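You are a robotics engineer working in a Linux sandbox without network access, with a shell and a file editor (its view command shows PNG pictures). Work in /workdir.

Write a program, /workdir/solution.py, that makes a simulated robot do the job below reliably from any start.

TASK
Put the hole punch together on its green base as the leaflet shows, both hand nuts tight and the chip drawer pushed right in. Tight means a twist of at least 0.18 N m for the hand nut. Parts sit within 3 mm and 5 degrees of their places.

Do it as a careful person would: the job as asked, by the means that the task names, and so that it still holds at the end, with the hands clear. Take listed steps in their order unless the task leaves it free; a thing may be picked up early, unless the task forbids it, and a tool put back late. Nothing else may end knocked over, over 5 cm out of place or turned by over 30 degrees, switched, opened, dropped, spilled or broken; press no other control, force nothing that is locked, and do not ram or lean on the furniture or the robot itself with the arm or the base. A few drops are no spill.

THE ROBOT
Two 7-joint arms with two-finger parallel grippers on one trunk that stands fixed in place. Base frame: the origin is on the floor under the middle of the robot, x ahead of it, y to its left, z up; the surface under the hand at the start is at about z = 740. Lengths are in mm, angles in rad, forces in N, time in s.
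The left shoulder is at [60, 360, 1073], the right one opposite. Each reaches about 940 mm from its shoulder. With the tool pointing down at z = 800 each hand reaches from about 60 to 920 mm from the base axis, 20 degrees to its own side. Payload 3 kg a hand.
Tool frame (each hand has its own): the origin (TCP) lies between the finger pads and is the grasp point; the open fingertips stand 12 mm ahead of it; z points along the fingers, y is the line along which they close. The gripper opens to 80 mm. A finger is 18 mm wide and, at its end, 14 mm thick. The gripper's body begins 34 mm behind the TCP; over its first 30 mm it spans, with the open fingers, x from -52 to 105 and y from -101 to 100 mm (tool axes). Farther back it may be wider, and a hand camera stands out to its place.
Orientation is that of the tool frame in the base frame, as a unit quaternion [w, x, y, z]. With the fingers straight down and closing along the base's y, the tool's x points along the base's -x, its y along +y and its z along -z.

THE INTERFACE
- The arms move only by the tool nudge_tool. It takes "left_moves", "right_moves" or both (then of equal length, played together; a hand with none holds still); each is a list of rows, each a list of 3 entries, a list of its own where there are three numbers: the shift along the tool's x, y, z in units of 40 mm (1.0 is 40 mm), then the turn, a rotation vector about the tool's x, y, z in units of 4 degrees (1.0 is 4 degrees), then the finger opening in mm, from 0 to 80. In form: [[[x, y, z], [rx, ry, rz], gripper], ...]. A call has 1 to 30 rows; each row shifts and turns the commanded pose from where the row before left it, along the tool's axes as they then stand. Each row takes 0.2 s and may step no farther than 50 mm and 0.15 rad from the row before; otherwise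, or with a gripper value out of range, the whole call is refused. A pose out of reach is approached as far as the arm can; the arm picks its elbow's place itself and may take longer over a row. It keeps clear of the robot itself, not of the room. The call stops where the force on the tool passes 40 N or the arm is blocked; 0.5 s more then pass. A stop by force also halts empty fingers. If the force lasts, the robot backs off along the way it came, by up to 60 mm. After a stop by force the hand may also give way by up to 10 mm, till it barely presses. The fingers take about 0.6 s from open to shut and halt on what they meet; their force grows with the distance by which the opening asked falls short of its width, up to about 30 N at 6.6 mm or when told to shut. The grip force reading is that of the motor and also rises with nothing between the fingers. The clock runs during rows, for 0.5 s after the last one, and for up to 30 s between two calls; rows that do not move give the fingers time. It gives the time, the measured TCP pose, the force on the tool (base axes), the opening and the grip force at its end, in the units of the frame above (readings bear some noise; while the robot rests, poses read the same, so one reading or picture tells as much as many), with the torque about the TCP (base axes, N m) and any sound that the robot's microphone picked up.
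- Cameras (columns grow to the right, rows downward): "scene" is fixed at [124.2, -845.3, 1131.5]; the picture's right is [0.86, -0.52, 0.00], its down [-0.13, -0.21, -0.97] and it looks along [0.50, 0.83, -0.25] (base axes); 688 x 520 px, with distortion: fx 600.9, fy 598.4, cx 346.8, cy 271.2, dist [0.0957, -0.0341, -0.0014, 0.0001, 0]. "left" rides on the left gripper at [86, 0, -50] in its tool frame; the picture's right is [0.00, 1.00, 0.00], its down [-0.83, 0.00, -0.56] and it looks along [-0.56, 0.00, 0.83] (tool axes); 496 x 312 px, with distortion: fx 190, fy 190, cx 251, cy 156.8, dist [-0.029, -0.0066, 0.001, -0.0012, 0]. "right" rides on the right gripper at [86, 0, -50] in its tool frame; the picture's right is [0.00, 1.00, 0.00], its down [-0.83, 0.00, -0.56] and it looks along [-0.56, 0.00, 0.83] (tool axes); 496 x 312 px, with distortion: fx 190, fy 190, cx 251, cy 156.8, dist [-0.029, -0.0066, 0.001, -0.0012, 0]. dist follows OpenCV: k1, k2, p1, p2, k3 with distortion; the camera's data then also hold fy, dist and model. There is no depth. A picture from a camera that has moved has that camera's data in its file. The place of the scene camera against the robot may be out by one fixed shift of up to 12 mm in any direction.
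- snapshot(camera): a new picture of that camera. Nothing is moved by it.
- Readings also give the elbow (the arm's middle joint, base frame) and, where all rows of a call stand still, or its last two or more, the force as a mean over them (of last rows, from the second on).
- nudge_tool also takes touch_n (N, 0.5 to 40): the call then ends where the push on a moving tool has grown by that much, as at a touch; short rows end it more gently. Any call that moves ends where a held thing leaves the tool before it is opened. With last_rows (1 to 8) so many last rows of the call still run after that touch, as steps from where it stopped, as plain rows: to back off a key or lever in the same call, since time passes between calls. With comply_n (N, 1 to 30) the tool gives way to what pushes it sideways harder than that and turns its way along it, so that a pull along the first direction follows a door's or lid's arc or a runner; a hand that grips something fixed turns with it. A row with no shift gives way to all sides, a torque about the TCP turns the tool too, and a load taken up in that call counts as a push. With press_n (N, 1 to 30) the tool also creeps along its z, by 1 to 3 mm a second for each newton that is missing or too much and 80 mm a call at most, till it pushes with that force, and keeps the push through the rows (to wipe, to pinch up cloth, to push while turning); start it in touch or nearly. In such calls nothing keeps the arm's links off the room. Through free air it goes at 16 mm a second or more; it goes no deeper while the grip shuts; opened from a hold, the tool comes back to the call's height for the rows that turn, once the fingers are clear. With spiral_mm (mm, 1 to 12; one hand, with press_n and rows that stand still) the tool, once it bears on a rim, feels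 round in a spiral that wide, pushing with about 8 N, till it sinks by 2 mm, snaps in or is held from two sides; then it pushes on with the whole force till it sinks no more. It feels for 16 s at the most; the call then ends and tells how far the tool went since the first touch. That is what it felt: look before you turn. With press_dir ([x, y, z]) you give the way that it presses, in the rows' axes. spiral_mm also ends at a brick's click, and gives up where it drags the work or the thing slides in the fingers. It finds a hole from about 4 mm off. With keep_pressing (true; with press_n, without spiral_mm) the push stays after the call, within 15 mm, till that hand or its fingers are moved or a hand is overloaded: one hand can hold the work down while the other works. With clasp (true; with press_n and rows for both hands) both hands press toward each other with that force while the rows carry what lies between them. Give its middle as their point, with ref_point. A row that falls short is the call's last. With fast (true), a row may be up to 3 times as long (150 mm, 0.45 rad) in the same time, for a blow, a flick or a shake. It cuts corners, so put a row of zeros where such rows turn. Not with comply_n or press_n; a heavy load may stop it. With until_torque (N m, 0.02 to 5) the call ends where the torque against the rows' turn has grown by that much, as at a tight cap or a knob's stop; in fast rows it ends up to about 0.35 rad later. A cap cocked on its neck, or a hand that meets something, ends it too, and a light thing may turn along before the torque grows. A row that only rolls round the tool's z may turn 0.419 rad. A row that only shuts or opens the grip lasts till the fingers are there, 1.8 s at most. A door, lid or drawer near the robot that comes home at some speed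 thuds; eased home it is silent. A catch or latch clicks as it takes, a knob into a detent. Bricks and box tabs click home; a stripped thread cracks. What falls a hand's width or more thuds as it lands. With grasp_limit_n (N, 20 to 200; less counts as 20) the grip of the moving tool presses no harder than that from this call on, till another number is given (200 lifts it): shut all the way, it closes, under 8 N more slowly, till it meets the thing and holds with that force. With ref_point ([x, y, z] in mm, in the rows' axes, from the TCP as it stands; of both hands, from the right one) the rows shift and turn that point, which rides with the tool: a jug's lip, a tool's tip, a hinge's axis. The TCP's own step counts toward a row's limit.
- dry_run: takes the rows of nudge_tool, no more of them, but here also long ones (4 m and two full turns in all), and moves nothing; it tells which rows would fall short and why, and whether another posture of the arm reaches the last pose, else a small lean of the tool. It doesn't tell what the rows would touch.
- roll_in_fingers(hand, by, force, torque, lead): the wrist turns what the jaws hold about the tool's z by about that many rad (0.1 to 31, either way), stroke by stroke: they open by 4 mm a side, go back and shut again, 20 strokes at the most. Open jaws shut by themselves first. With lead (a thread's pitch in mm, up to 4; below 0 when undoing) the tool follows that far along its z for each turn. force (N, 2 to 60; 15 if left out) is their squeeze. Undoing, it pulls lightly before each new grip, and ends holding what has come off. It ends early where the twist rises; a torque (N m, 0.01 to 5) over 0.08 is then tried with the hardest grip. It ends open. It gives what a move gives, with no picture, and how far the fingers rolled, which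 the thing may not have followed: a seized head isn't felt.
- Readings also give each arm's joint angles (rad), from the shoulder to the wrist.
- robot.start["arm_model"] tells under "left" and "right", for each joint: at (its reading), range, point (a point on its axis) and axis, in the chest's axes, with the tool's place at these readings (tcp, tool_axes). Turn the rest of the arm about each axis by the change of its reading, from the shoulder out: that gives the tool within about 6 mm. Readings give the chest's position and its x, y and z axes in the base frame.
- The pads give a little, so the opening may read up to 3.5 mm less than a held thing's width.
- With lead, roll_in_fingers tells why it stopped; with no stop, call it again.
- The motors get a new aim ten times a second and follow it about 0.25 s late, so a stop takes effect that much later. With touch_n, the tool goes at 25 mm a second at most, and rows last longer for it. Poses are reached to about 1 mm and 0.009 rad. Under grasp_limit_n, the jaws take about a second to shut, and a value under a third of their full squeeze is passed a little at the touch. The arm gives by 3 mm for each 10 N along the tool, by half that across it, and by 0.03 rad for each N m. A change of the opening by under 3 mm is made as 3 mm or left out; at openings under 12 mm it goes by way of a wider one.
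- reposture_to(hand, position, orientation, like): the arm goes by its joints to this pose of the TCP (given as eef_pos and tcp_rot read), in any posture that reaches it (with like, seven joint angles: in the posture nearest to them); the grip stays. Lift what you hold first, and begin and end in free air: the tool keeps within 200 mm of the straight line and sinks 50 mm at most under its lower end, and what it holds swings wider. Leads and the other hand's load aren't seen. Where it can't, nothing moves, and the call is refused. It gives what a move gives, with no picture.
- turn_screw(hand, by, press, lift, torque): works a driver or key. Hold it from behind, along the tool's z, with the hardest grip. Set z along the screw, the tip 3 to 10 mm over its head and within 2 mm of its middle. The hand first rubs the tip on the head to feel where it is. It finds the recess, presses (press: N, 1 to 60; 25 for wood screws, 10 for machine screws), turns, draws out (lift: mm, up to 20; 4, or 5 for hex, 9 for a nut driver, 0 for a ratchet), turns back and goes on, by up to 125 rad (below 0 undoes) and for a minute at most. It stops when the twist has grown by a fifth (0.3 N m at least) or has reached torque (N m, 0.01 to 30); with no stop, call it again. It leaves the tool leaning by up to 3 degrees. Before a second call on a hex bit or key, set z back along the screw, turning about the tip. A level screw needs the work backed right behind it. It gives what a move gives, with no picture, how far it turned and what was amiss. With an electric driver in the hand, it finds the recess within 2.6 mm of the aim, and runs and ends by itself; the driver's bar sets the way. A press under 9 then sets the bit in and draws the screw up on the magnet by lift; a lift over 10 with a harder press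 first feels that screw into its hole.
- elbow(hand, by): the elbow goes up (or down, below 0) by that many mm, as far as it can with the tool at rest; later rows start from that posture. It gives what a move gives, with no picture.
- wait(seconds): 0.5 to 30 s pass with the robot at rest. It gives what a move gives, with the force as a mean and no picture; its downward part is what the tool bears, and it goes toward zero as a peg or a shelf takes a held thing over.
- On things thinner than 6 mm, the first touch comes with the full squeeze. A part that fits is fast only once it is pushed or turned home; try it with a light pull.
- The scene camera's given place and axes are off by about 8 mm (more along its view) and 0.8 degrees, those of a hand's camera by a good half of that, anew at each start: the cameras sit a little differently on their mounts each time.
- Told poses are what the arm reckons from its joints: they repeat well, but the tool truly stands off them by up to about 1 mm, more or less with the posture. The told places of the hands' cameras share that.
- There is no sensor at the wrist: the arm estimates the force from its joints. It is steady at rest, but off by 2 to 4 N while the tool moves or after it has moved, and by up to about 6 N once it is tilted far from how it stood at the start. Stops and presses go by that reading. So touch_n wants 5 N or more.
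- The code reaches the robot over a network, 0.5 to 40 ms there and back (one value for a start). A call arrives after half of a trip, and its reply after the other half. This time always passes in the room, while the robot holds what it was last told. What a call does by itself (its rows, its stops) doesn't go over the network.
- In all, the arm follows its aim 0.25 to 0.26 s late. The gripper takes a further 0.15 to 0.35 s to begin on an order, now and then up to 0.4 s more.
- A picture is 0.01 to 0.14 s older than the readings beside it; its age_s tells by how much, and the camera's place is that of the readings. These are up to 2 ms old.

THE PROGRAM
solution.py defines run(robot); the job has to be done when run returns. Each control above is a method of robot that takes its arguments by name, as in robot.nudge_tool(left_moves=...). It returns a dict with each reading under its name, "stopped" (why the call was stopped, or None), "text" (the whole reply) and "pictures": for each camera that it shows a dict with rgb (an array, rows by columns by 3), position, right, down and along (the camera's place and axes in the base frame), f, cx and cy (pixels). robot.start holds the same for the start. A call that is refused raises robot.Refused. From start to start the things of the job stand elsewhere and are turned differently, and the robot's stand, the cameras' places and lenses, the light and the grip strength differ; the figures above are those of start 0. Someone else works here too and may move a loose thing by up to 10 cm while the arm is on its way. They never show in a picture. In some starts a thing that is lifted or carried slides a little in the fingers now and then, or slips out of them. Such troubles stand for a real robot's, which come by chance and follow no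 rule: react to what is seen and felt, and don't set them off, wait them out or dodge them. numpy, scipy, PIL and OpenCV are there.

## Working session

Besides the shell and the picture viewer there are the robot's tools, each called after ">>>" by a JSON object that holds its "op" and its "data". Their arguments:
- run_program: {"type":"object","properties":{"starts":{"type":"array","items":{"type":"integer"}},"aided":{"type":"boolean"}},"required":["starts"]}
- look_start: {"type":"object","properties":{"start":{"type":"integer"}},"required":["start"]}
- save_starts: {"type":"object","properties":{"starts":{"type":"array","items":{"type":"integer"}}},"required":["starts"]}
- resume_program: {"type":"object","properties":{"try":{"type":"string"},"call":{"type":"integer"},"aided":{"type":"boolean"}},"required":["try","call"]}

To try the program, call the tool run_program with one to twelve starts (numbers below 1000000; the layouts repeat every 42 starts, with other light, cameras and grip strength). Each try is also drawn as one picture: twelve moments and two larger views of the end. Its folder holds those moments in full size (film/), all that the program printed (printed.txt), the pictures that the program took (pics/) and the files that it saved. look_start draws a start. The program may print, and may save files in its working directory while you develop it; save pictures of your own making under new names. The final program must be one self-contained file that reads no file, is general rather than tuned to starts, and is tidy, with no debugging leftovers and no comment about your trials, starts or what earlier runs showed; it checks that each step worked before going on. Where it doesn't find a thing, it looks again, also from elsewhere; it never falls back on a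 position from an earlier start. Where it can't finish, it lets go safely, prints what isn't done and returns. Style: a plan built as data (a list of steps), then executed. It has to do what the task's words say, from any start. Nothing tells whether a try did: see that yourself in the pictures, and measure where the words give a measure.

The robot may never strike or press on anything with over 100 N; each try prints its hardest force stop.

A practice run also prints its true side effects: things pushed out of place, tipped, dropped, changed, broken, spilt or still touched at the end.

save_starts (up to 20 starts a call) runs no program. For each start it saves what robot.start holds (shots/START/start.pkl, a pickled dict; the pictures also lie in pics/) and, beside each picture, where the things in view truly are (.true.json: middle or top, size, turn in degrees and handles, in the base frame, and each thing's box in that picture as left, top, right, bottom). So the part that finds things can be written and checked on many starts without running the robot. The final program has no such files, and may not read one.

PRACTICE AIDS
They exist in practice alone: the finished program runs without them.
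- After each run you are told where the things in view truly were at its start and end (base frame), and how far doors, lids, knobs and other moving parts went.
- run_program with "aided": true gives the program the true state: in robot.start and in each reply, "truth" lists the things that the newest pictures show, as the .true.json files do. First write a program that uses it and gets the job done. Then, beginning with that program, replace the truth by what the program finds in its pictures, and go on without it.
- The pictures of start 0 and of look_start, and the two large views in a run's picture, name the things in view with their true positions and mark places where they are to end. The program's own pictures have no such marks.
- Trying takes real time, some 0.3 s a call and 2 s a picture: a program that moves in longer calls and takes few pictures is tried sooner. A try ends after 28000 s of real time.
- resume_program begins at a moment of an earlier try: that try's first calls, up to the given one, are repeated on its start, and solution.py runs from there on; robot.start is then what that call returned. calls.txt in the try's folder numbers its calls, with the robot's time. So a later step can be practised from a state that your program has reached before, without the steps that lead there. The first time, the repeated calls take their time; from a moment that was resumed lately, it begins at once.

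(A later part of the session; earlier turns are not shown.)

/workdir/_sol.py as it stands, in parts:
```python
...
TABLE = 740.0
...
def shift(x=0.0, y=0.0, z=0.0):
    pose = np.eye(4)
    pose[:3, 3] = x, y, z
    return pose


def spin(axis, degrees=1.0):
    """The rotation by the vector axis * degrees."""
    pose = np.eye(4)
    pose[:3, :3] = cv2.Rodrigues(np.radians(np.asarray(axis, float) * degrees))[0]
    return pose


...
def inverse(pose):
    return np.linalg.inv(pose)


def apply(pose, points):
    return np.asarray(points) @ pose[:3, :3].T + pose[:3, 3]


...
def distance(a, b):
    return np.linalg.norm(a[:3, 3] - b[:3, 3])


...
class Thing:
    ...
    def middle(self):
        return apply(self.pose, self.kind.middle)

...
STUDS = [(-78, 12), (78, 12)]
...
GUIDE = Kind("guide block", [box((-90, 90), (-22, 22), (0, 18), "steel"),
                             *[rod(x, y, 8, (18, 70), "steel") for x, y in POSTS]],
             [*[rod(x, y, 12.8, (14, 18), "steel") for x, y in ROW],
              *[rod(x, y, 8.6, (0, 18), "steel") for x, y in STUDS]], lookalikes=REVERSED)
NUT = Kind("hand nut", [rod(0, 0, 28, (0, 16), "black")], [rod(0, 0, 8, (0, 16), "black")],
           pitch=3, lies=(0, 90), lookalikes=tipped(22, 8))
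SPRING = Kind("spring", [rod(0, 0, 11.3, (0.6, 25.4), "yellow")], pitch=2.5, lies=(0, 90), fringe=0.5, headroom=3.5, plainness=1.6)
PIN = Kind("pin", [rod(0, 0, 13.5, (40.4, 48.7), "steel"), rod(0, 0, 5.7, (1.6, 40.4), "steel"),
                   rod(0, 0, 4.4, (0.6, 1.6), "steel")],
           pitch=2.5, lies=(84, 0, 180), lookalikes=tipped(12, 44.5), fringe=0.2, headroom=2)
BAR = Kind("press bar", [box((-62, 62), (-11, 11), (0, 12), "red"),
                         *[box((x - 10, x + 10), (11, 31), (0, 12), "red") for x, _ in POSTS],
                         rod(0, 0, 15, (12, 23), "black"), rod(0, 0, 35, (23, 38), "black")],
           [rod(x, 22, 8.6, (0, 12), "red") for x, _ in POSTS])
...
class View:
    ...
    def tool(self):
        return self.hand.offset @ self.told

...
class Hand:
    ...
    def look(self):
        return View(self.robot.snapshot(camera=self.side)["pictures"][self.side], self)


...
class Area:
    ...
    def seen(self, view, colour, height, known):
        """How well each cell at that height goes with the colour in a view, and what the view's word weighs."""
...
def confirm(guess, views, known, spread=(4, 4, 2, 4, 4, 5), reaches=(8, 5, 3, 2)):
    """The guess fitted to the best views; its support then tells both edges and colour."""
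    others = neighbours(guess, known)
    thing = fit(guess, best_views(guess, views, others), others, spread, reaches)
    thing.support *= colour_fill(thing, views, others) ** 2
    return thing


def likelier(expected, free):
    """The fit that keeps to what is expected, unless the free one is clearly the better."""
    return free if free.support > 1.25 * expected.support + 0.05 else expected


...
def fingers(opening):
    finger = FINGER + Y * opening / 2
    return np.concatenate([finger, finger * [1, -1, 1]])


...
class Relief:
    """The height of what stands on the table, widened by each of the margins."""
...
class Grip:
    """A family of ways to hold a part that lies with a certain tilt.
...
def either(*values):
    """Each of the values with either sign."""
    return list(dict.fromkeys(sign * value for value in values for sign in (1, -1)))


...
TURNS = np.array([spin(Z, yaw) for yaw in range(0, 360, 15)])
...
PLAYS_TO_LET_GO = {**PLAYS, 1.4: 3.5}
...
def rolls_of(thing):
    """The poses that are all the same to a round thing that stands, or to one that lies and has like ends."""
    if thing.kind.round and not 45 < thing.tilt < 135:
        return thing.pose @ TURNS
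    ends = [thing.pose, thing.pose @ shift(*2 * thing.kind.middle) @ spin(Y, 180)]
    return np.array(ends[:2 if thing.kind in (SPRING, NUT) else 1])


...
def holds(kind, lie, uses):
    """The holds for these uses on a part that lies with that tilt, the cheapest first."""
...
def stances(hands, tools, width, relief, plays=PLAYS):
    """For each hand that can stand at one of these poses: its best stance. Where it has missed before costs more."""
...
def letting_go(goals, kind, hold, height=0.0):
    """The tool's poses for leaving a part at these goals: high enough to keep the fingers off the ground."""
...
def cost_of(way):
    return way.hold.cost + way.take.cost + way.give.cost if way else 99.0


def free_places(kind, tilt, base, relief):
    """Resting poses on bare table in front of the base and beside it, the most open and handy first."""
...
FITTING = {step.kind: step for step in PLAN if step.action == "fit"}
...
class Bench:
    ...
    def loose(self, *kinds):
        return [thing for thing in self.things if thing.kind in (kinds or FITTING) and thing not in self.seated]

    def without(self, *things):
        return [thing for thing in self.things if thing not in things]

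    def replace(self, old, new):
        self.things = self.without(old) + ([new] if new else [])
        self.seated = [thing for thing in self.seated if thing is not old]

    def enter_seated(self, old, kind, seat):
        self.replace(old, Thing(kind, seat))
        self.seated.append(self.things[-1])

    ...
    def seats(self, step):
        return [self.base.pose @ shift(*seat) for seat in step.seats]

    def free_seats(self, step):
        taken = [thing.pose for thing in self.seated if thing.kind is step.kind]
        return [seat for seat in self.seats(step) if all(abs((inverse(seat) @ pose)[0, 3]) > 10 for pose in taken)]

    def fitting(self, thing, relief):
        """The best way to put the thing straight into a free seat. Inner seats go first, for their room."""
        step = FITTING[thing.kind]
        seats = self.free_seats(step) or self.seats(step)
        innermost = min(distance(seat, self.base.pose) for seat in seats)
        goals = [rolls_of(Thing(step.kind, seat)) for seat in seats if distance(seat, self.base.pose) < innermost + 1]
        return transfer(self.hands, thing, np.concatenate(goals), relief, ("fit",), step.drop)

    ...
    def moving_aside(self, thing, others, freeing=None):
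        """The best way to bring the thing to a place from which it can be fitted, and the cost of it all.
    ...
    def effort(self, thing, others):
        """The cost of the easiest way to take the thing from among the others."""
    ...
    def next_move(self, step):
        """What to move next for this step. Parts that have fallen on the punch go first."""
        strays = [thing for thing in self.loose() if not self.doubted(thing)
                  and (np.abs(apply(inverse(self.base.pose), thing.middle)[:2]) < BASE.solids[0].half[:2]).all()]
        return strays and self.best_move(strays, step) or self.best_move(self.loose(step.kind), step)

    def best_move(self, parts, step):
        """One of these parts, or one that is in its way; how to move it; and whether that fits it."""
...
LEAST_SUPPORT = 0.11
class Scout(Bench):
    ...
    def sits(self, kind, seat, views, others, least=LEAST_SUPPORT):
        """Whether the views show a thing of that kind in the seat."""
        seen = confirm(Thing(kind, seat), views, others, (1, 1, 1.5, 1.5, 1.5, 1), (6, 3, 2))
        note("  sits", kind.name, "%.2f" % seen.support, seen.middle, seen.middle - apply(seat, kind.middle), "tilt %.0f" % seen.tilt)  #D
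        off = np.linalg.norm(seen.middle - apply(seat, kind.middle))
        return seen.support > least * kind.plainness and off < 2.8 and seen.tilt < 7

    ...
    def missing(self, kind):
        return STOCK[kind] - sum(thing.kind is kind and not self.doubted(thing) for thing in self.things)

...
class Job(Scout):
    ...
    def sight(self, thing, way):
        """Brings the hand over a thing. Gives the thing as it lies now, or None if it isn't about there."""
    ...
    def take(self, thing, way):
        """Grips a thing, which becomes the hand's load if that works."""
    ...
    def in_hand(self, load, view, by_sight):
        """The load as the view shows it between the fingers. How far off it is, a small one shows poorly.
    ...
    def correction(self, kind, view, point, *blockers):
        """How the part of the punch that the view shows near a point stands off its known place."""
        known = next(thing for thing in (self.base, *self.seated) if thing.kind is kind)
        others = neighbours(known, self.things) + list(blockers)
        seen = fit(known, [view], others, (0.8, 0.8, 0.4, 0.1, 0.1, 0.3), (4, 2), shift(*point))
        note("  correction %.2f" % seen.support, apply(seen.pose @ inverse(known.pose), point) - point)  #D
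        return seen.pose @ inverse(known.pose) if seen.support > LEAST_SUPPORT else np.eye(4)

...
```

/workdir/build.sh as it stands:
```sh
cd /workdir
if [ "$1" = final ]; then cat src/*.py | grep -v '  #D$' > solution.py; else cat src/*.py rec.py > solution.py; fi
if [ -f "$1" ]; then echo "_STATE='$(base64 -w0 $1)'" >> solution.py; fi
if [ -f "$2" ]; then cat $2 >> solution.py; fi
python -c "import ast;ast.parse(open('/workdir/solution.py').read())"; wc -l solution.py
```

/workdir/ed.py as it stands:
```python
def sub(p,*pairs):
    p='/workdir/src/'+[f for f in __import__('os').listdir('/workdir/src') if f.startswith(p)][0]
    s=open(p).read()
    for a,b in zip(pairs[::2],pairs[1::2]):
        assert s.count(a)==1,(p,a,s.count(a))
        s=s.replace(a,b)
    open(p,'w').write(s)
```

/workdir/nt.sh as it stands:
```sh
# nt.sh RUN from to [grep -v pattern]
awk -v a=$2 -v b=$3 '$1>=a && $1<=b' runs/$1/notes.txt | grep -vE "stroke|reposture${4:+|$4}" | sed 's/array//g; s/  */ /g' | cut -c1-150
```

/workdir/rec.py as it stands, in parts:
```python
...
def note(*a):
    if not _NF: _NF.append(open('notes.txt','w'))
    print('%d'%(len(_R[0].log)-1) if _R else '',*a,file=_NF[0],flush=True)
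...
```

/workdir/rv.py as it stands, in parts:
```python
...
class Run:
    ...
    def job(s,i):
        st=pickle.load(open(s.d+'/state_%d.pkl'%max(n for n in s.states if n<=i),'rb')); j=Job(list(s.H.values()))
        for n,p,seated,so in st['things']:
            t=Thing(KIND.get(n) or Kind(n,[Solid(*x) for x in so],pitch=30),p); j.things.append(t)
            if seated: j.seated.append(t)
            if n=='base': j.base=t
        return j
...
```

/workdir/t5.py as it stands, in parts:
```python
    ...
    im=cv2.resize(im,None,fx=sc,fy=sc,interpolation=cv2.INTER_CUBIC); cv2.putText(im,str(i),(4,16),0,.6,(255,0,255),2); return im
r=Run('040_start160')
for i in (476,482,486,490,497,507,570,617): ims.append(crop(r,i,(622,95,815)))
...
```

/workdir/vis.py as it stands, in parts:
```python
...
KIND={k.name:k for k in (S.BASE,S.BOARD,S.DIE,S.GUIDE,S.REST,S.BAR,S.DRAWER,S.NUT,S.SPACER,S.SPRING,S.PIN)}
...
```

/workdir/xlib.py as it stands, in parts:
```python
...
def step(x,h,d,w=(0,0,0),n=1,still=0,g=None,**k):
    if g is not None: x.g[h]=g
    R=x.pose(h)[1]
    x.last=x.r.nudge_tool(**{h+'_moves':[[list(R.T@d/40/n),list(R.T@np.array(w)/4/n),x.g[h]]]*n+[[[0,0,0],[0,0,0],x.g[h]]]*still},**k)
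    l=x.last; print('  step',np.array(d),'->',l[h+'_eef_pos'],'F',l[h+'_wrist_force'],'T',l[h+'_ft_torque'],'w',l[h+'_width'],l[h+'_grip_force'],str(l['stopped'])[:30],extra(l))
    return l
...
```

```bash
cd /workdir; grep -h "insert" runs/03[49]_*/notes.txt runs/040*/notes.txt | awk '{print $5, $3}' | sort -n -k1,1 -k2,2 | awk '{a[$1]=a[$1]" "$2} END{for(k in a) print k":"substr(a[k],1,150)}'
```

```text
44.0: 3.7 5.1 5.3 5.4 6.0 6.8 9.6 12.3 43.5 43.6 43.6 43.6 43.7 43.7 43.7 43.8 43.9 43.9 43.9 44.0 44.1 44.1 44.1 44.2 44.2 44.2 44.2 44.4 44.4 44.4 44.6 4
25.0: 19.7 20.3 20.5 24.0 24.0 24.0 24.2 24.4 24.4 24.4 24.5 24.6 24.6 24.6 24.7 24.8 24.8 24.8 25.0 25.0 25.0 25.1 25.1 25.2 25.2 25.5
35.0: 33.9 34.2 34.3 34.3 34.4 34.4 34.5 34.5 34.6 34.6 34.6 34.6 34.7 34.7 34.7 34.7 34.7 34.7 34.7 34.8 34.8 34.9 34.9 34.9 34.9 35.1 35.2 35.3 35.3
38.0: 4.0 4.4 4.8 6.7 17.8 24.7 26.5 30.2 31.3 31.7 37.1 37.2 37.3 37.4 37.4 37.4 37.5 37.5 37.5 37.5 37.5 37.6 37.6 37.6 37.6 37.6 37.6 37.6 37.6 37.6 37.
41.8: 41.3 41.4 41.5 41.5 41.5 41.5 41.7 41.7 41.7 41.7 41.7 41.8 41.8 41.8 42.0 42.0 42.0 42.0 42.0 42.1 42.1 42.2 42.3 42.4 42.5 42.5 42.5
39.9: 40.1
10.0: 1.4 3.7 5.1 5.5 6.0 8.7 8.8 8.9 8.9 9.0 9.1 9.2 9.2 9.2 9.3 9.3 9.3 9.3 9.3 9.3 9.3 9.3 9.3 9.4 9.4 9.4 9.5 9.5 9.5 9.5 9.5 9.5 9.5 9.6 9.6 9.6 9.6 9
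46.0: 45.9 46.3
8.0: 4.0 4.5 4.5 4.6 5.0 6.2 6.9 6.9 7.1 7.1 7.2 7.2 7.2 7.3 7.3 7.3 7.3 7.3 7.3 7.4 7.4 7.4 7.4 7.4 7.4 7.5 7.5 7.5 7.5 7.5 7.5 7.5 7.5 7.5 7.5 7.5 7.6 7
35.8: 0.4 1.5 19.4 34.8 35.2 35.2 35.2 35.3 35.3 35.3 35.3 35.3 35.4 35.4 35.4 35.4 35.4 35.5 35.5 35.5 35.5 35.6 35.6 35.6 35.6 35.6 35.7 35.8 35.8 35.8 3
```

```bash
cd /workdir; export OMP_NUM_THREADS=1 OPENBLAS_NUM_THREADS=1; cat > t6.py <<'E'
from rv import *
for name,st in (('040_start160',507),('040_start163',401),('040_start161',420),('040_start158',420),('039_start145',420)):
  r=Run(name); j0=r.job(st); print(name,j0.base.middle)
  for k in range(4):
    j=r.job(st)
    for t in [t for t in j.things if t.kind in (PIN,SPRING,BAR)]: j.replace(t,None)
    for i,(a,b) in enumerate(zip(j.seats(FITTING[SPRING]),j.seats(FITTING[PIN]))):
        if i!=k: j.enter_seated(None,SPRING,a); j.enter_seated(None,PIN,b)
    rel=Relief(j.things); out=[]
    for kind,tilt in ((SPRING,0),(SPRING,90),(PIN,84)):
        if kind is PIN: j.enter_seated(None,SPRING,j.seats(FITTING[SPRING])[k]); rel=Relief(j.things)
        P=free_places(kind,tilt,j.base,rel)[:12]
        out.append(min(cost_of(j.fitting(Thing(kind,p),rel)) for p in P[:1 if not tilt else 12]))
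    j.enter_seated(None,PIN,j.seats(FITTING[PIN])[k]); p=j.seated[-1]
    out.append(j.moving_aside(p,j.without(p))[0])
    print(k,np.array(out))
E
time python t6.py
```

```text
040_start160 [629.92  49.96 775.2 ]
0 [ 4.3  12.74  2.47   inf]
1 [ 0.   12.07  3.02   inf]
2 [ 0.   11.46  3.09   inf]
3 [ 4.29 10.83  2.33   inf]
040_start163 [580.42  50.25 775.2 ]
0 [ 4.32 16.66  2.36   inf]
1 [ 0.01 99.    3.03   inf]
2 [ 0.   99.    3.13   inf]
3 [ 4.29 17.03  2.38   inf]
040_start161 [629.96 -50.13 775.2 ]
0 [ 4.29 14.01  2.3    inf]
1 [ 0.  12.8  3.1  inf]
2 [ 0.   12.24  3.     inf]
3 [ 4.35 13.28  2.02   inf]
040_start158 [580.08 149.83 775.2 ]
0 [ 4.32 14.6   2.     inf]
1 [ 0.01 16.68  3.28   inf]
2 [ 0.01 17.06  3.14   inf]
3 [ 4.36 13.24  2.26   inf]
039_start145 [679.89  49.81 775.2 ]
0 [ 4.3  11.16  1.94   inf]
1 [ 0.   99.    2.72   inf]
2 [ 0.   99.    2.76   inf]
3 [ 4.31 12.42  1.93   inf]
real	3m56.245s
user	3m54.367s
sys	0m1.816s
```

```bash
cd /workdir; export OMP_NUM_THREADS=1 OPENBLAS_NUM_THREADS=1; cat > t6.py <<'E'
from rv import *
r=Run('040_start160'); j=r.job(507)
for p in [t for t in j.seated if t.kind is PIN][:2]:
    rel=Relief(j.without(p)); P=free_places(PIN,84,j.base,rel)[:30]
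    print(j.effort(p,j.without(p)))
    for h in holds(PIN,0,('fit','lift')):
        tk=stances(j.hands,rolls_of(p)@h.tool,h.width,rel); gv=stances(j.hands,letting_go(P,PIN,h),h.width,rel,PLAYS_TO_LET_GO)
        print('%.1f'%h.cost,h.tool[:3,2],h.tool[:3,3],[round(s.cost) for s in tk.values()],[round(s.cost) for s in gv.values()], letting_go(P,PIN,h)[0,2,2].round(2))
E
time python t6.py
```

```text
6.261191576607533
0.0 [ 0.  0. -1.] [ 0.  0. 49.] [7, 7] [] -0.1
1.2 [-0.   -0.26 -0.97] [ 0.    0.   51.05] [7, 8] [] -0.36
1.2 [ 0.    0.26 -0.97] [ 0.    0.   51.05] [7, 7] [] 0.16
2.0 [ 0.  0. -1.] [ 0.  0. 54.] [7, 7] [] -0.1
2.5 [-0.   -0.5  -0.87] [ 0.    0.   52.14] [7, 9] [] -0.59
2.5 [ 0.    0.5  -0.87] [ 0.    0.   52.14] [7, 7] [] 0.41
3.2 [-0.   -0.26 -0.97] [ 0.    0.   56.05] [3, 4] [] -0.36
3.2 [ 0.    0.26 -0.97] [ 0.    0.   56.05] [3, 3] [] 0.16
4.5 [-0.   -0.5  -0.87] [ 0.    0.   57.14] [7, 9] [] -0.59
4.5 [ 0.    0.5  -0.87] [ 0.    0.   57.14] [7, 7] [] 0.41
6.267264176619918
0.0 [ 0.  0. -1.] [ 0.  0. 49.] [7, 7] [] -0.1
1.2 [-0.   -0.26 -0.97] [ 0.    0.   51.05] [7, 7] [] -0.36
1.2 [ 0.    0.26 -0.97] [ 0.    0.   51.05] [7, 7] [] 0.16
2.0 [ 0.  0. -1.] [ 0.  0. 54.] [7, 7] [] -0.1
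2.5 [-0.   -0.5  -0.87] [ 0.    0.   52.14] [7, 7] [] -0.59
2.5 [ 0.    0.5  -0.87] [ 0.    0.   52.14] [7, 7] [] 0.41
3.2 [-0.   -0.26 -0.97] [ 0.    0.   56.05] [3, 3] [] -0.36
3.2 [ 0.    0.26 -0.97] [ 0.    0.   56.05] [3, 3] [] 0.16
4.5 [-0.   -0.5  -0.87] [ 0.    0.   57.14] [7, 7] [] -0.59
4.5 [ 0.    0.5  -0.87] [ 0.    0.   57.14] [7, 7] [] 0.41
real	0m6.151s
user	0m4.977s
sys	0m0.943s
```

```bash
cd /workdir; export OMP_NUM_THREADS=1 OPENBLAS_NUM_THREADS=1; cat > e1.py <<'E'
from ed import sub
sub('55','''    Grip(NUT, 90, "lift", [(0, 0, 8)], 30, (10, 6), (270,), (45, 35, 15, 0)),
    Grip(NUT, 90, "lift", [(0, 0, 8)], 17, (4, -4), (0,), cost=2),
''','''    Grip(NUT, 90, "fit", [(0, 0, 17)], 30, (10,), (270,), (45, 37, 53), cost=2),
    Grip(NUT, 90, "lift", [(0, 0, 8)], 30, (10, 6), (270,), (45, 35, 15, 0)),
    Grip(NUT, 90, "lift", [(0, 0, 8)], 17, (4, -4), (0,), cost=2),
    Grip(NUT, 180, "lift", [(0, 0, 0)], 30, (14, 11), (90,), either(45, 53)),
''','''    Grip(PIN, 90, "fit",''','''    Grip(PIN, 0, "lift", [(0, 0, 44.5)], 14, (9, 6), (90,), either(45, 55)),
    Grip(PIN, 90, "fit",''','''if thing.kind in (SPRING, NUT) else 1''','''if thing.kind is SPRING else 1''')
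sub('60','''    It is lined up by so many 'looks'; a single look only serves to tell a large slide in the fingers.
''','''    It is lined up 'by_sight' where that is the surer way, and counts as seated 'within' so much, in all and in height.
    Its 'mishaps' are the ways in which it may get stuck at its seat.
''','''    looks: int = 2

''','''    by_sight: bool = True
    within: tuple = (2.8, 1.9)
    mishaps: tuple = ()

''','''
PLAN = [''','''
SUNK_UPSIDE_DOWN = shift(z=9) @ spin(X, 180)
ON_THE_RIM = shift(z=14)
LEANING_ON_ITS_SPRING = shift(z=46.5) @ TURNS @ spin(X, 50) @ shift(z=-44.5)
PLAN = [''','''for x, y in STUDS], mouth=6),''','''for x, y in STUDS], mouth=6,
         mishaps=(SUNK_UPSIDE_DOWN,)),''','''tries=1, looks=1),''','''tries=1, by_sight=False, mishaps=(ON_THE_RIM, *LEANING_ON_ITS_SPRING)),''',
'''force=14, looks=0),''','''force=14, by_sight=False, within=(8, 4)),''',
'''        With 'freeing' it must also leave room to take that other thing.
''','''        With 'freeing' it must also leave room to take that other thing. A thing left lying may yet be stood up.
''','''            return cost_of(self.fitting(moved, later)) + (self.effort(freeing, rest) if freeing else 0)''',
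'''            cost = min(cost_of(self.fitting(moved, later)), 40 if moved.tilt > 45 else 99)
            return cost + (self.effort(freeing, rest) if freeing else 0)''',
'''        return strays and self.best_move(strays, step) or self.best_move(self.loose(step.kind), step)
''','''        clearing = strays and (self.best_move(strays, step) or self.opening_move(strays[0]))
        return clearing or self.best_move(self.loose(step.kind), step)

    def uncovered(self, kind):
        """The seated things of a kind that have no pin or bar on them."""
        bars = [bar for bar in self.things if bar.kind is BAR and bar.middle[2] > TABLE + 85]
        pins = [pin for pin in self.seated if pin.kind is PIN]
        return [thing for thing in self.seated if thing.kind is kind and not bars
                and not any(5 < distance(pin.pose, thing.pose) < 20 for pin in pins)]

    def opening_move(self, stray):
        """Takes the nearest pin or spring out again, if the row keeps the hands from a part that has fallen there."""
        tops, row = self.uncovered(PIN) + self.uncovered(SPRING), [t for t in self.seated if t.kind in (PIN, SPRING)]
        if not tops or self.effort(stray, self.without(stray, *row)) == 99:
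            return None
        top = min(tops, key=lambda top: np.linalg.norm((top.middle - stray.middle)[:2]))
        way = self.moving_aside(top, self.without(top))[1]
        return way and (top, way, False)
''')
sub('70','''        off = np.linalg.norm(seen.middle - apply(seat, kind.middle))
        return seen.support > least * kind.plainness and off < 2.8 and seen.tilt < 7
''','''        off, (near, level) = seen.middle - apply(seat, kind.middle), FITTING[kind].within
        return seen.support > least * kind.plainness and np.linalg.norm(off) < near and abs(off[2]) < level and seen.tilt < 7
''','''        """Takes note of parts that sit in seats thought to be free, or that stand there on the rim of their hole."""
        for seat in self.free_seats(step):
            there = next((thing for thing in self.loose(step.kind) if np.linalg.norm(thing.middle - apply(seat, step.kind.middle)) < 8), None)
            if (there or self.missing(step.kind) > 0) and self.sits(step.kind, seat, views, self.without(there), least):
                self.enter_seated(there, step.kind, seat)
            elif step.rim and self.missing(step.kind) > 0:
                on_rim = shift(z=step.mouth - step.rim) @ seat
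                self.things += [Thing(step.kind, on_rim)] * bool(self.sits(step.kind, on_rim, views, self.things))
''','''        """Takes note of parts that sit in seats thought to be free, or that have got stuck there."""
        kind = step.kind
        for seat in self.free_seats(step):
            there = next((thing for thing in self.loose(kind) if np.linalg.norm(thing.middle - apply(seat, kind.middle)) < 10), None)
            others = self.without(there)
            if not there and self.missing(kind) <= 0:
                continue
            if self.sits(kind, seat, views, others, least):
                self.enter_seated(there, kind, seat)
            elif step.mishaps:
                stuck = max((confirm(Thing(kind, seat @ mishap), views, others, (1, 1, 1, 3, 3, 5), (6, 3, 2))
                             for mishap in step.mishaps), key=lambda thing: thing.support)
                note("  stuck", kind.name, "%.2f" % stuck.support, stuck.middle, "tilt %.0f" % stuck.tilt)  #D
                if stuck.support > max(1.5 * LEAST_SUPPORT, 0.9 * there.support if there else 0):
                    self.replace(there, stuck)
''','''    def uncovered(self, kind):
        """The seated things of a kind that have no pin or bar on them yet."""
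        return [thing for thing in self.seated if thing.kind is kind and not any(
            other.kind is BAR or other.kind is PIN and 5 < distance(other.pose, thing.pose) < 20 for other in self.seated)]

''','')
sub('80','''    def in_hand(self, load, view, by_sight):
        """The load as the view shows it between the fingers. How far off it is, a small one shows poorly.

        The top of a spring looks like the tip of the pin above it, so a pin is never taken to have come out farther.
        """
''','''    def in_hand(self, load, view):
        """The load as the view shows it between the fingers. How far off it is, a small one shows poorly."""
''','''        if load.kind is PIN:
            seen.pose = seen.pose @ shift(z=max(0, (inverse(seen.pose) @ now.pose)[2, 3] - 1))
        believed = seen.support > LEAST_SUPPORT and (by_sight or seen is not near)
        return Thing(load.kind, inverse(view.tool) @ seen.pose) if believed else load
''','''        return Thing(load.kind, inverse(view.tool) @ seen.pose) if seen.support > LEAST_SUPPORT else load
''','''        """Brings the load to the goal by sight."""
        load, kind, aim, by_sight = hand.load, hand.load.kind, goal, step.looks > 1
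''','''        """Brings the load to the goal."""
        load, kind, aim = hand.load, hand.load.kind, goal
''','''            if attempt < step.looks:
                view = hand.look()
                hand.load = self.in_hand(load, view, by_sight)
                held = Thing(kind, view.tool @ hand.load.pose)
                aim = self.correction(step.on, view, goal[:3, 3], held) @ goal if by_sight else goal
''','''            if step.by_sight and attempt < 2:
                view = hand.look()
                hand.load = self.in_hand(load, view)
                aim = self.correction(step.on, view, goal[:3, 3], Thing(kind, view.tool @ hand.load.pose)) @ goal
''','''0.8 * depth''','''0.86 * depth''')
E
python e1.py && sh build.sh runs/040_start159/state_141.pkl; cat > t6.py <<'E'
from rv import *
r=Run('040_start160'); j=r.job(507)
for p in [t for t in j.seated if t.kind is PIN][:2]:
    print(j.moving_aside(p,j.without(p))[0])
r=Run('040_start163')
for n in (435,441,447,567):
  j=r.job(n); m=j.next_move(FITTING[SPRING]); print(m and (m[0].kind.name,m[0].middle,m[1].goal[:3,3],cost_of(m[1]),m[2]))
r=Run('040_start159'); j=r.job(141)
for s in j.seats(FITTING[NUT]):
    t=Thing(NUT,s@SUNK_UPSIDE_DOWN); c,w=j.moving_aside(t,j.things); print(c,w and (w.goal[:3,2],w.take.tool[:3,2],w.give.tool[:3,2]))
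    if w:
        f=j.fitting(Thing(NUT,w.goal),Relief(j.things)); print(cost_of(f), f and (f.take.tool[:3,2],f.give.tool[:3,2],f.give.tool[2,3]-(f.goal@f.hold.tool)[2,3]))
E
time python t6.py
```

```text
2041 solution.py
50.28432026663599
53.86142999385653
('spring', array([570.36,  98.24, 806.  ]), array([480.45,  25.13, 739.9 ]), np.float64(3.005549608668311), False)
('spring', array([577.8 ,  70.49, 802.76]), array([469.23,   6.63, 746.04]), np.float64(13.341307010249558), False)
('spring', array([570.36,  98.24, 806.  ]), array([480.45,  25.13, 739.9 ]), np.float64(3.005549608668311), False)
('spring', array([570.36,  98.24, 806.  ]), array([480.45,  25.13, 739.9 ]), np.float64(3.8687668502718577), False)
10.678071194818575 (array([-1.,  0.,  0.]), array([-0.5 , -0.5 , -0.71]), array([-0.71,  0.  , -0.71]))
2.7787304150543033 (array([ 0.71, -0.  , -0.71]), array([-0.61, -0.35, -0.71]), np.float64(0.0))
inf None
real	0m19.635s
user	0m18.665s
sys	0m0.957s
```

>>> {"op": "resume_program", "data": {"try": "040_start159", "call": 141, "aided": true}}

```text
start 159: the program ran to its end; ended at 886 s after 209 calls; force stops 0; side effects: none; picture: runs/042_start159/film.png
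truly, at the start (base frame, mm): die plate middle [580.0, 175.0, 751.0], turned 2.0 degrees; guide block middle [479.0, 282.0, 779.0], turned -153.0 degrees; brass spacer middle [496.0, -280.0, 758.0], turned -88.0 degrees; brass spacer middle [540.0, -278.0, 758.0], turned -88.0 degrees; return spring middle [509.0, -104.0, 753.0], turned -92.0 degrees; punch pin middle [463.0, -352.0, 745.0], turned -96.0 degrees; return spring middle [672.0, -91.0, 753.0], turned -147.0 degrees; punch pin middle [725.0, -386.0, 745.0], turned 172.0 degrees; return spring middle [481.0, -4.0, 753.0], turned 44.0 degrees; punch pin middle [641.0, -133.0, 745.0], turned 90.0 degrees; return spring middle [457.0, -237.0, 746.0], turned 93.0 degrees; punch pin middle [454.0, 47.0, 745.0], turned 50.0 degrees; press bar middle [685.0, 30.0, 759.0], turned -110.0 degrees; chip drawer middle [503.0, -464.0, 748.0], turned 69.0 degrees; hand nut middle [589.0, -306.0, 754.0], turned -167.0 degrees; hand nut middle [732.0, -266.0, 748.0], turned -15.0 degrees
truly, at the end (base frame, mm): die plate middle [580.0, 0.0, 771.0], turned -90.0 degrees; guide block middle [579.0, -1.0, 814.0], turned -90.0 degrees; return spring middle [509.0, -104.0, 753.0], turned -92.0 degrees; punch pin middle [463.0, -352.0, 745.0], turned -96.0 degrees; return spring middle [672.0, -91.0, 753.0], turned -147.0 degrees; punch pin middle [725.0, -386.0, 745.0], turned 172.0 degrees; return spring middle [481.0, -4.0, 753.0], turned 44.0 degrees; punch pin middle [641.0, -133.0, 745.0], turned 90.0 degrees; return spring middle [457.0, -237.0, 746.0], turned 93.0 degrees; punch pin middle [405.0, 26.0, 745.0], turned -88.0 degrees; press bar middle [685.0, 30.0, 759.0], turned -110.0 degrees; chip drawer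 middle [503.0, -464.0, 748.0], turned 69.0 degrees; hand nut middle [592.0, 78.0, 805.0], turned -153.0 degrees; hand nut middle [592.0, -78.0, 812.0], turned -28.0 degrees; brass letter middle [485.0, 455.0, 760.0], turned -88.0 degrees; brass letter middle [485.0, 395.0, 760.0], turned -90.0 degrees
Not done, because a hand nut would not go tight: turn both hand nuts tight; stand a spring in each counterbore; put a pin through each spring; slip the press bar over the posts; start the chip drawer in its slot; push the chip drawer right in
```

```bash
cd /workdir; sh nt.sh 042_start159 0 210 "stroke|off |refit (pin|spring|press|chip)" | cut -c1-170 | head -70
```

```text
0 STEP start a hand nut on each stud
0 MOVE hand nut fit right [ 590.6 -357.5 748. ] -> [591.8 77.9 804. ] w 30 42.0 42.0 cost 0 0 0
2 refit hand nut 0.29 [ 590.4 -357.1 748. ] [-0.2 0.4 -0. ] tilt 0
4 at grip [ 0.1 -0.1 0.3] 
5 width 29.0 [-1.8 -0.4 -0.5]
8 in hand 0.32 [ 0. 0.4 -0. ] [-1. 0.1 0.7]
8 correction 0.42 [ 0.4 -0.5 -0.4]
8 TRUE [593.0, 77.0, 823.0] est [592.5 77.3 822.2] yaw 148.0 tilt 179
9 insert 9.7 of 10.0 [-0.2 0.7 -9.7] [-1.3 -1.3 -0.9] 
12 sits hand nut 0.12 [591.5 78.8 810.7] [-0.3 0.9 -1.3] tilt 0
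12 TRUE [592.0, 78.0, 805.0] est [591.8 77.9 812. ] yaw 150.0 tilt 178
12 STEP turn both hand nuts tight
15 correction 0.61 [-0.2 -0.4 -0. ]
63 twist 0 65 
66 twist 0 65 
69 twist 0 65 
72 twist 0 66 
75 twist 0 66 
78 twist 0 65 
81 twist 0 66 
84 twist 0 65 
87 twist 0 65 
90 twist 0 65 
93 twist 0 65 
96 twist 0 65 
99 twist 0 65 
102 twist 0 65 
105 twist 0 65 
108 twist 0 66 
112 correction 0.71 [-0. -1. -0.1]
160 twist 0 65 
163 twist 0 65 
166 twist 0 65 
169 twist 0 65 
172 twist 0 65 
175 twist 0 65 
178 twist 0 65 
181 twist 0 65 
184 twist 0 65 
187 twist 0 65 
190 twist 0 65 
193 twist 0 65 
196 twist 0 65 
199 twist 0 65 
202 twist 0 65 
205 twist 0 66 
207 UNFINISHED a hand nut would not go tight Traceback (most recent call last):
208 END real 643 s, in calls 640 s
```

```bash
cd /workdir; export OMP_NUM_THREADS=1 OPENBLAS_NUM_THREADS=1; cat > e1.py <<'E'
from ed import sub
sub('70','''        return seen.support > least * kind.plainness and np.linalg.norm(off) < near and abs(off[2]) < level and seen.tilt < 7
''','''        in_place = np.linalg.norm(off) < near and abs(off[2]) < level and seen.tilt < 7
        return in_place and seen.support > least * kind.plainness and likelier(seen, self.stuck(kind, seat, views, others)) is seen

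    def stuck(self, kind, seat, views, others):
        """That mishap at the seat which the views support best."""
        mishaps = [Thing(kind, seat @ mishap) for mishap in FITTING[kind].mishaps]
        return max((confirm(mishap, views, others, (1, 1, 1, 3, 3, 5), (6, 3, 2)) for mishap in mishaps),
                   key=lambda thing: thing.support, default=Thing(kind, seat))
''','''            elif step.mishaps:
                stuck = max((confirm(Thing(kind, seat @ mishap), views, others, (1, 1, 1, 3, 3, 5), (6, 3, 2))
                             for mishap in step.mishaps), key=lambda thing: thing.support)
                note("  stuck", kind.name, "%.2f" % stuck.support, stuck.middle, "tilt %.0f" % stuck.tilt)  #D
                if stuck.support > max(1.5 * LEAST_SUPPORT, 0.9 * there.support if there else 0):
                    self.replace(there, stuck)
''','''                continue
            stuck = self.stuck(kind, seat, views, others)
            note("  stuck", kind.name, "%.2f" % stuck.support, stuck.middle, "tilt %.0f" % stuck.tilt)  #D
            if stuck.support > max(1.5 * LEAST_SUPPORT, 0.9 * there.support if there else 0):
                self.replace(there, stuck)
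''')
E
python e1.py; cat > t6.py <<'E'
from rv import *
import glob
for d in sorted(glob.glob('runs/040_*'))+['runs/039_start150','runs/039_start148']:
    r=Run(d[5:]); out=[]
    for (n,l),(m,k) in zip(r.notes,r.notes[1:]):
        g=re.match(r'\d+\s+sits (hand nut|pin) (\d\.\d\d) \[(.*?)\]',k)
        if not g or not ('insert' in l or 'feel' in l): continue
        kind=KIND[g[1]]; j=r.job(m); p=np.array(g[3].split(),float)
        seat=min(j.seats(FITTING[kind]),key=lambda s:np.linalg.norm(apply(s,kind.middle)-p))
        others=[t for t in j.things if not(t.kind is kind and np.linalg.norm(t.middle-p)<15)]
        s=j.stuck(kind,seat,[r.view(m)],others)
        out.append('%s %s/%.2f(%d)'%(g[1][-3:],g[2],s.support,s.tilt))
    print(d[5:],*out)
E
time python t6.py
```

```text
040_start154 nut 0.34/0.22(178) nut 0.31/0.16(179) pin 0.20/0.21(52) pin 0.28/0.18(51) pin 0.28/0.13(51) pin 0.30/0.29(49)
040_start156 nut 0.37/0.15(178) nut 0.34/0.13(178) pin 0.24/0.26(51) pin 0.44/0.31(52) pin 0.35/0.25(51) pin 0.35/0.31(50)
040_start157 nut 0.32/0.28(178) nut 0.32/0.19(178) pin 0.23/0.27(45) pin 0.31/0.29(51) pin 0.20/0.24(50) pin 0.27/0.24(50)
040_start158 nut 0.32/0.17(179) nut 0.30/0.16(179) pin 0.32/0.22(52) pin 0.28/0.21(52) pin 0.35/0.30(52) pin 0.35/0.16(49)
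040_start159 nut 0.26/0.12(179) nut 0.15/0.25(178) nut 0.11/0.37(178) nut 0.08/0.36(178) nut 0.10/0.37(178) nut 0.09/0.39(179) nut 0.10/0.36(178) nut 0.12/0.36(178)
040_start160 nut 0.26/0.20(179) nut 0.34/0.19(179) pin 0.38/0.37(52) pin 0.38/0.26(49) pin 0.33/0.28(51) pin 0.01/0.08(48)
040_start161 nut 0.34/0.22(179) nut 0.29/0.25(179) pin 0.20/0.16(51) pin 0.27/0.26(52) pin 0.31/0.23(48) pin 0.25/0.19(55)
040_start162 nut 0.29/0.17(178) nut 0.36/0.26(178) pin 0.26/0.22(50) pin 0.29/0.23(47) pin 0.29/0.27(51) pin 0.27/0.17(48)
040_start163 nut 0.31/0.18(179) nut 0.29/0.17(178)
040_start184 nut 0.28/0.12(177) nut 0.32/0.17(179) pin 0.17/0.15(55) pin 0.47/0.35(50) pin 0.31/0.27(49) pin 0.35/0.26(51)
039_start150 nut 0.32/0.20(178) nut 0.26/0.13(179) pin 0.35/0.21(52) pin 0.47/0.38(52) pin 0.26/0.18(50) pin 0.45/0.30(50)
039_start148 nut 0.35/0.21(178) nut 0.28/0.17(178) pin 0.42/0.40(52) pin 0.20/0.26(52) pin 0.32/0.27(50) pin 0.30/0.24(49)
real	0m45.710s
user	0m43.853s
sys	0m1.672s
```

```bash
cd /workdir; export OMP_NUM_THREADS=1 OPENBLAS_NUM_THREADS=1; sh build.sh runs/040_start159/state_141.pkl; cat > t6.py <<'E'
from rv import *
import glob
for d in sorted(glob.glob('runs/040_*'))+['runs/039_start150','runs/039_start148']:
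    r=Run(d[5:]); out=[]
    for n in r.states:
        j=r.job(n)
        if not j.base or j.free_seats(FITTING[GUIDE]): continue
        kind=NUT if j.free_seats(FITTING[NUT]) else PIN if not j.free_seats(FITTING[SPRING]) and len(j.free_seats(FITTING[PIN]))>=3 else None
        if not kind: continue
        views=[r.view(i) for i in range(n-5,n+1) if r.L[i][0]=='snapshot']
        out.append(kind.name[-3:]+' '+' '.join('%.2f'%j.stuck(kind,s,views,j.things).support for s in j.free_seats(FITTING[kind])))
    print(d[5:],*out)
E
time python t6.py
```

```text
2047 solution.py
040_start154 nut 0.00 0.00 nut 0.00 pin 0.02 0.02 0.02 0.03 pin 0.02 0.03 0.02 pin 0.02 0.03 0.02
040_start156 nut 0.00 0.00 nut 0.00 pin 0.03 0.04 0.05 0.04 pin 0.02 0.02 0.02
040_start157 nut 0.00 0.00 nut 0.00 pin 0.03 0.07 0.05 0.02 pin 0.07 0.08 0.01
040_start158 nut 0.00 0.00 nut 0.00 0.00 nut 0.00 pin 0.02 0.03 0.03 0.06 pin 0.04 0.03 0.03
040_start159 nut 0.00 0.01 nut 0.00 nut 0.00 nut 0.00 nut 0.00 nut 0.00 nut 0.00 nut 0.00 nut 0.00
040_start160 nut 0.00 0.00 nut 0.00 pin 0.03 0.05 0.06 0.05 pin 0.02 0.02 0.03 pin 0.20 0.18 0.20 0.28 pin 0.10 0.15 0.22 0.11
040_start161 nut 0.00 0.00 nut 0.00 pin 0.05 0.05 0.03 0.02 pin 0.02 0.02 0.02
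040_start162 nut 0.00 0.00 nut 0.00 0.00 nut 0.00 pin 0.03 0.04 0.02 0.03 pin 0.02 0.03 0.02
040_start163 nut 0.00 0.00 nut 0.00 pin 0.03 0.03 0.03 0.03 pin 0.03 0.03 0.02 0.03
040_start184 nut 0.00 0.00 nut 0.00 nut 0.00 pin 0.02 0.02 0.02 0.03 pin 0.02 0.02 0.01
039_start150 nut 0.00 0.03 nut 0.00 nut 0.00 pin 0.04 0.02 0.04 0.02 pin 0.05 0.06 0.08 0.01 pin 0.03 0.02 0.03 0.02 pin 0.03 0.03 0.07 0.00 pin 0.04 0.02 0.02 pin 0.00 0.00 0.00
039_start148 nut 0.00 0.00 nut 0.00 pin 0.03 0.03 0.05 0.03 pin 0.01 0.07 0.07
real	2m33.404s
user	2m32.858s
sys	0m0.440s
```

>>> {"op": "resume_program", "data": {"try": "040_start159", "call": 141, "aided": true}}

```text
start 159: the program ran to its end; ended at 1191 s after 378 calls; force stops 0; side effects: none; picture: runs/043_start159/film.png
truly, at the start (base frame, mm): die plate middle [580.0, 175.0, 751.0], turned 2.0 degrees; guide block middle [479.0, 282.0, 779.0], turned -153.0 degrees; brass spacer middle [496.0, -280.0, 758.0], turned -88.0 degrees; brass spacer middle [540.0, -278.0, 758.0], turned -88.0 degrees; return spring middle [509.0, -104.0, 753.0], turned -92.0 degrees; punch pin middle [463.0, -352.0, 745.0], turned -96.0 degrees; return spring middle [672.0, -91.0, 753.0], turned -147.0 degrees; punch pin middle [725.0, -386.0, 745.0], turned 172.0 degrees; return spring middle [481.0, -4.0, 753.0], turned 44.0 degrees; punch pin middle [641.0, -133.0, 745.0], turned 90.0 degrees; return spring middle [457.0, -237.0, 746.0], turned 93.0 degrees; punch pin middle [454.0, 47.0, 745.0], turned 50.0 degrees; press bar middle [685.0, 30.0, 759.0], turned -110.0 degrees; chip drawer middle [503.0, -464.0, 748.0], turned 69.0 degrees; hand nut middle [589.0, -306.0, 754.0], turned -167.0 degrees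; hand nut middle [732.0, -266.0, 748.0], turned -15.0 degrees
truly, at the end (base frame, mm): die plate middle [580.0, 0.0, 771.0], turned -90.0 degrees; guide block middle [580.0, 0.0, 814.0], turned -90.0 degrees; brass spacer middle [592.0, 78.0, 776.0], turned 145.0 degrees; return spring middle [570.0, 48.0, 806.0], turned 3.0 degrees; punch pin middle [570.0, 48.0, 803.0], turned -15.0 degrees; return spring middle [570.0, 16.0, 806.0], turned 67.0 degrees; punch pin middle [570.0, 16.0, 803.0], turned 180.0 degrees; return spring middle [570.0, -15.0, 806.0], turned -10.0 degrees; punch pin middle [570.0, -48.0, 803.0], turned -163.0 degrees; return spring middle [570.0, -48.0, 806.0], turned -158.0 degrees; punch pin middle [570.0, -16.0, 803.0], turned 29.0 degrees; press bar middle [576.0, 0.0, 847.0], turned -89.0 degrees; chip drawer middle [558.0, 0.0, 750.0], turned -90.0 degrees; hand nut middle [592.0, 78.0, 805.0], turned -76.0 degrees; hand nut middle [592.0, -78.0, 805.0], turned -44.0 degrees; brass letter middle [485.0, 455.0, 760.0], turned -88.0 degrees
```

```bash
cd /workdir; sh nt.sh 043_start159 0 80 "stroke|off |refit (pin|spring|press|chip)" | cut -c1-170 | head -50; sh build.sh runs/040_start160/state_507.pkl
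```

```text
0 STEP start a hand nut on each stud
0 MOVE hand nut fit right [ 590.6 -357.5 748. ] -> [591.8 77.9 804. ] w 30 42.0 42.0 cost 0 0 0
2 refit hand nut 0.26 [ 590.3 -357. 748. ] [-0.2 0.5 -0. ] tilt 0
4 at grip [ 0.2 -0.6 -0.4] 
5 width 29.0 [-1.3 -0.4 -0.5]
8 in hand 0.38 [-0. 0.4 -0.1] [-1. 0.1 0.6]
8 correction 0.43 [ 0.2 -0.5 -0.4]
10 in hand 0.38 [-0. 0.4 -0.1] [-0.9 0.1 0.6]
10 correction 0.41 [ 0.1 -0.2 -0.3]
11 TRUE [592.0, 78.0, 822.0] est [592.1 78.3 822. ] yaw 148.0 tilt 179
12 insert 10.1 of 10.0 [ -0.5 -0.2 -10.1] [-1.4 -1.5 0.4] 
15 sits hand nut 0.09 [592. 77.5 812.7] [ 0.2 -0.4 0.7] tilt 1
15 look_around [591.6 78.1 811.9]
28 refit hand nut 0.28 [591.8 78.3 806.1] [-0. 0.4 -5.9] tilt 3
28 sits hand nut 0.32 [591.8 78.3 805. ] [ 0. 0.3 -7. ] tilt 1
28 stuck hand nut 0.41 [591.8 78.2 804.8] tilt 178
28 TRUE [592.0, 78.0, 805.0] est [591.8 78.2 804.8] yaw 144.0 tilt 178
28 MOVE hand nut lift left [591.8 78.2 804.8] -> [412.6 -49.9 754. ] w 30 42.0 42.0 cost 8 0 0
30 refit hand nut 0.44 [592.2 78.5 805.8] [0.4 0.4 1. ] tilt 176
32 at grip [ 0.4 -0. -0.8] 
33 width 28.9 [-0.5 -1.4 1.9]
39 refit hand nut 0.37 [404.8 -49.2 754. ] [-0.1 0.8 -3. ] tilt 90
39 TRUE [405.0, -48.0, 754.0] est [404.8 -49.2 754. ] yaw -89.0 tilt 90
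39 MOVE hand nut fit left [404.8 -49.2 754. ] -> [591.8 77.9 804. ] w 30 42.0 42.0 cost 2 1 0
42 refit hand nut 0.30 [405. -47.5 754. ] [0.2 1.7 0. ] tilt 90
44 at grip [0.3 0. 0.3] 
45 width 29.1 [ 2.4 -1.3 0.1]
48 in hand 0.52 [ 0.1 -0.8 0.2] [-0.4 -0.1 0.3]
48 correction 0.17 [-1. -0.5 -0.2]
50 in hand 0.51 [ 0.1 -1. 0.2] [-0.3 -0. 0.2]
50 correction 0.18 [-1.1 -0.5 -0.3]
50 TRUE [593.0, 77.0, 822.0] est [591.3 77.3 821.8] yaw -60.0 tilt 0
51 insert 4.3 of 10.0 [-0.2 -0.1 -4.3] [-1.2 -0.8 -1.1] the force on the tool changed by as much as was asked; the c
52 feel 8.2 [-1.5 0.9 -9.4] [ 2.5 -0.3 0.7] it sank and bears again, or is held from two sides; the comm
54 in hand 0.44 [-0. -0.3 0.1] [-0.2 -0.2 0.1]
54 correction 0.18 [-1.2 -0.6 0. ]
56 in hand 0.44 [-0. -0.3 0.1] [ 0.1 -0.1 -0.1]
56 correction 0.17 [-1. -0.4 -0.1]
56 TRUE [592.0, 77.0, 822.0] est [590.5 77.6 822.3] yaw -60.0 tilt 0
57 insert 9.9 of 10.0 [-0.3 0.6 -9.9] [0.1 1.7 0.9] 
60 sits hand nut 0.22 [592.3 78. 812.7] [0.5 0.1 0.7] tilt 1
60 TRUE [592.0, 78.0, 812.0] est [591.8 77.9 812. ] yaw -61.0 tilt 0
60 STEP turn both hand nuts tight
62 correction 0.61 [-0.1 -1.1 -0.1]
2047 solution.py
```

>>> {"op": "resume_program", "data": {"try": "040_start160", "call": 507, "aided": true}}

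```text
start 160: the program ran to its end; ended at 1415 s after 110 calls; force stops 0; side effects: none; picture: runs/044_start160/film.png
truly, at the start (base frame, mm): die plate middle [582.0, 230.0, 751.0], turned -3.0 degrees; guide block middle [546.0, 359.0, 780.0], turned -169.0 degrees; brass spacer middle [475.0, -203.0, 758.0], turned -89.0 degrees; brass spacer middle [519.0, -202.0, 758.0], turned -89.0 degrees; return spring middle [691.0, 90.0, 753.0], turned 130.0 degrees; punch pin middle [552.0, 167.0, 745.0], turned 85.0 degrees; return spring middle [477.0, 57.0, 753.0], turned 149.0 degrees; punch pin middle [663.0, -118.0, 745.0], turned 179.0 degrees; return spring middle [729.0, -250.0, 753.0], turned -180.0 degrees; punch pin middle [702.0, -140.0, 745.0], turned 36.0 degrees; return spring middle [643.0, -114.0, 746.0], turned 98.0 degrees; punch pin middle [542.0, -262.0, 745.0], turned -73.0 degrees; press bar middle [722.0, -7.0, 759.0], turned -67.0 degrees; chip drawer middle [599.0, -380.0, 748.0], turned -165.0 degrees; hand nut middle [563.0, -201.0, 756.0], turned -89.0 degrees; hand nut middle [610.0, -200.0, 756.0], turned -89.0 degrees
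truly, at the end (base frame, mm): die plate middle [630.0, 50.0, 771.0], turned -90.0 degrees; guide block middle [631.0, 50.0, 814.0], turned -90.0 degrees; brass spacer middle [642.0, 127.0, 776.0], turned 156.0 degrees; return spring middle [621.0, 98.0, 806.0], turned 69.0 degrees; punch pin middle [620.0, 2.0, 803.0], turned -163.0 degrees; return spring middle [620.0, 66.0, 806.0], turned 179.0 degrees; punch pin middle [620.0, 97.0, 803.0], turned -165.0 degrees; return spring middle [621.0, 34.0, 806.0], turned -141.0 degrees; punch pin middle [620.0, 65.0, 803.0], turned 122.0 degrees; return spring middle [620.0, 3.0, 806.0], turned -22.0 degrees; punch pin middle [621.0, 34.0, 803.0], turned 4.0 degrees; press bar middle [627.0, 50.0, 847.0], turned -90.0 degrees; chip drawer middle [608.0, 50.0, 750.0], turned -90.0 degrees; hand nut middle [642.0, 128.0, 805.0], turned -114.0 degrees; hand nut middle [642.0, -28.0, 805.0], turned -63.0 degrees; brass letter middle [535.0, 445.0, 760.0], turned -90.0 degrees
```

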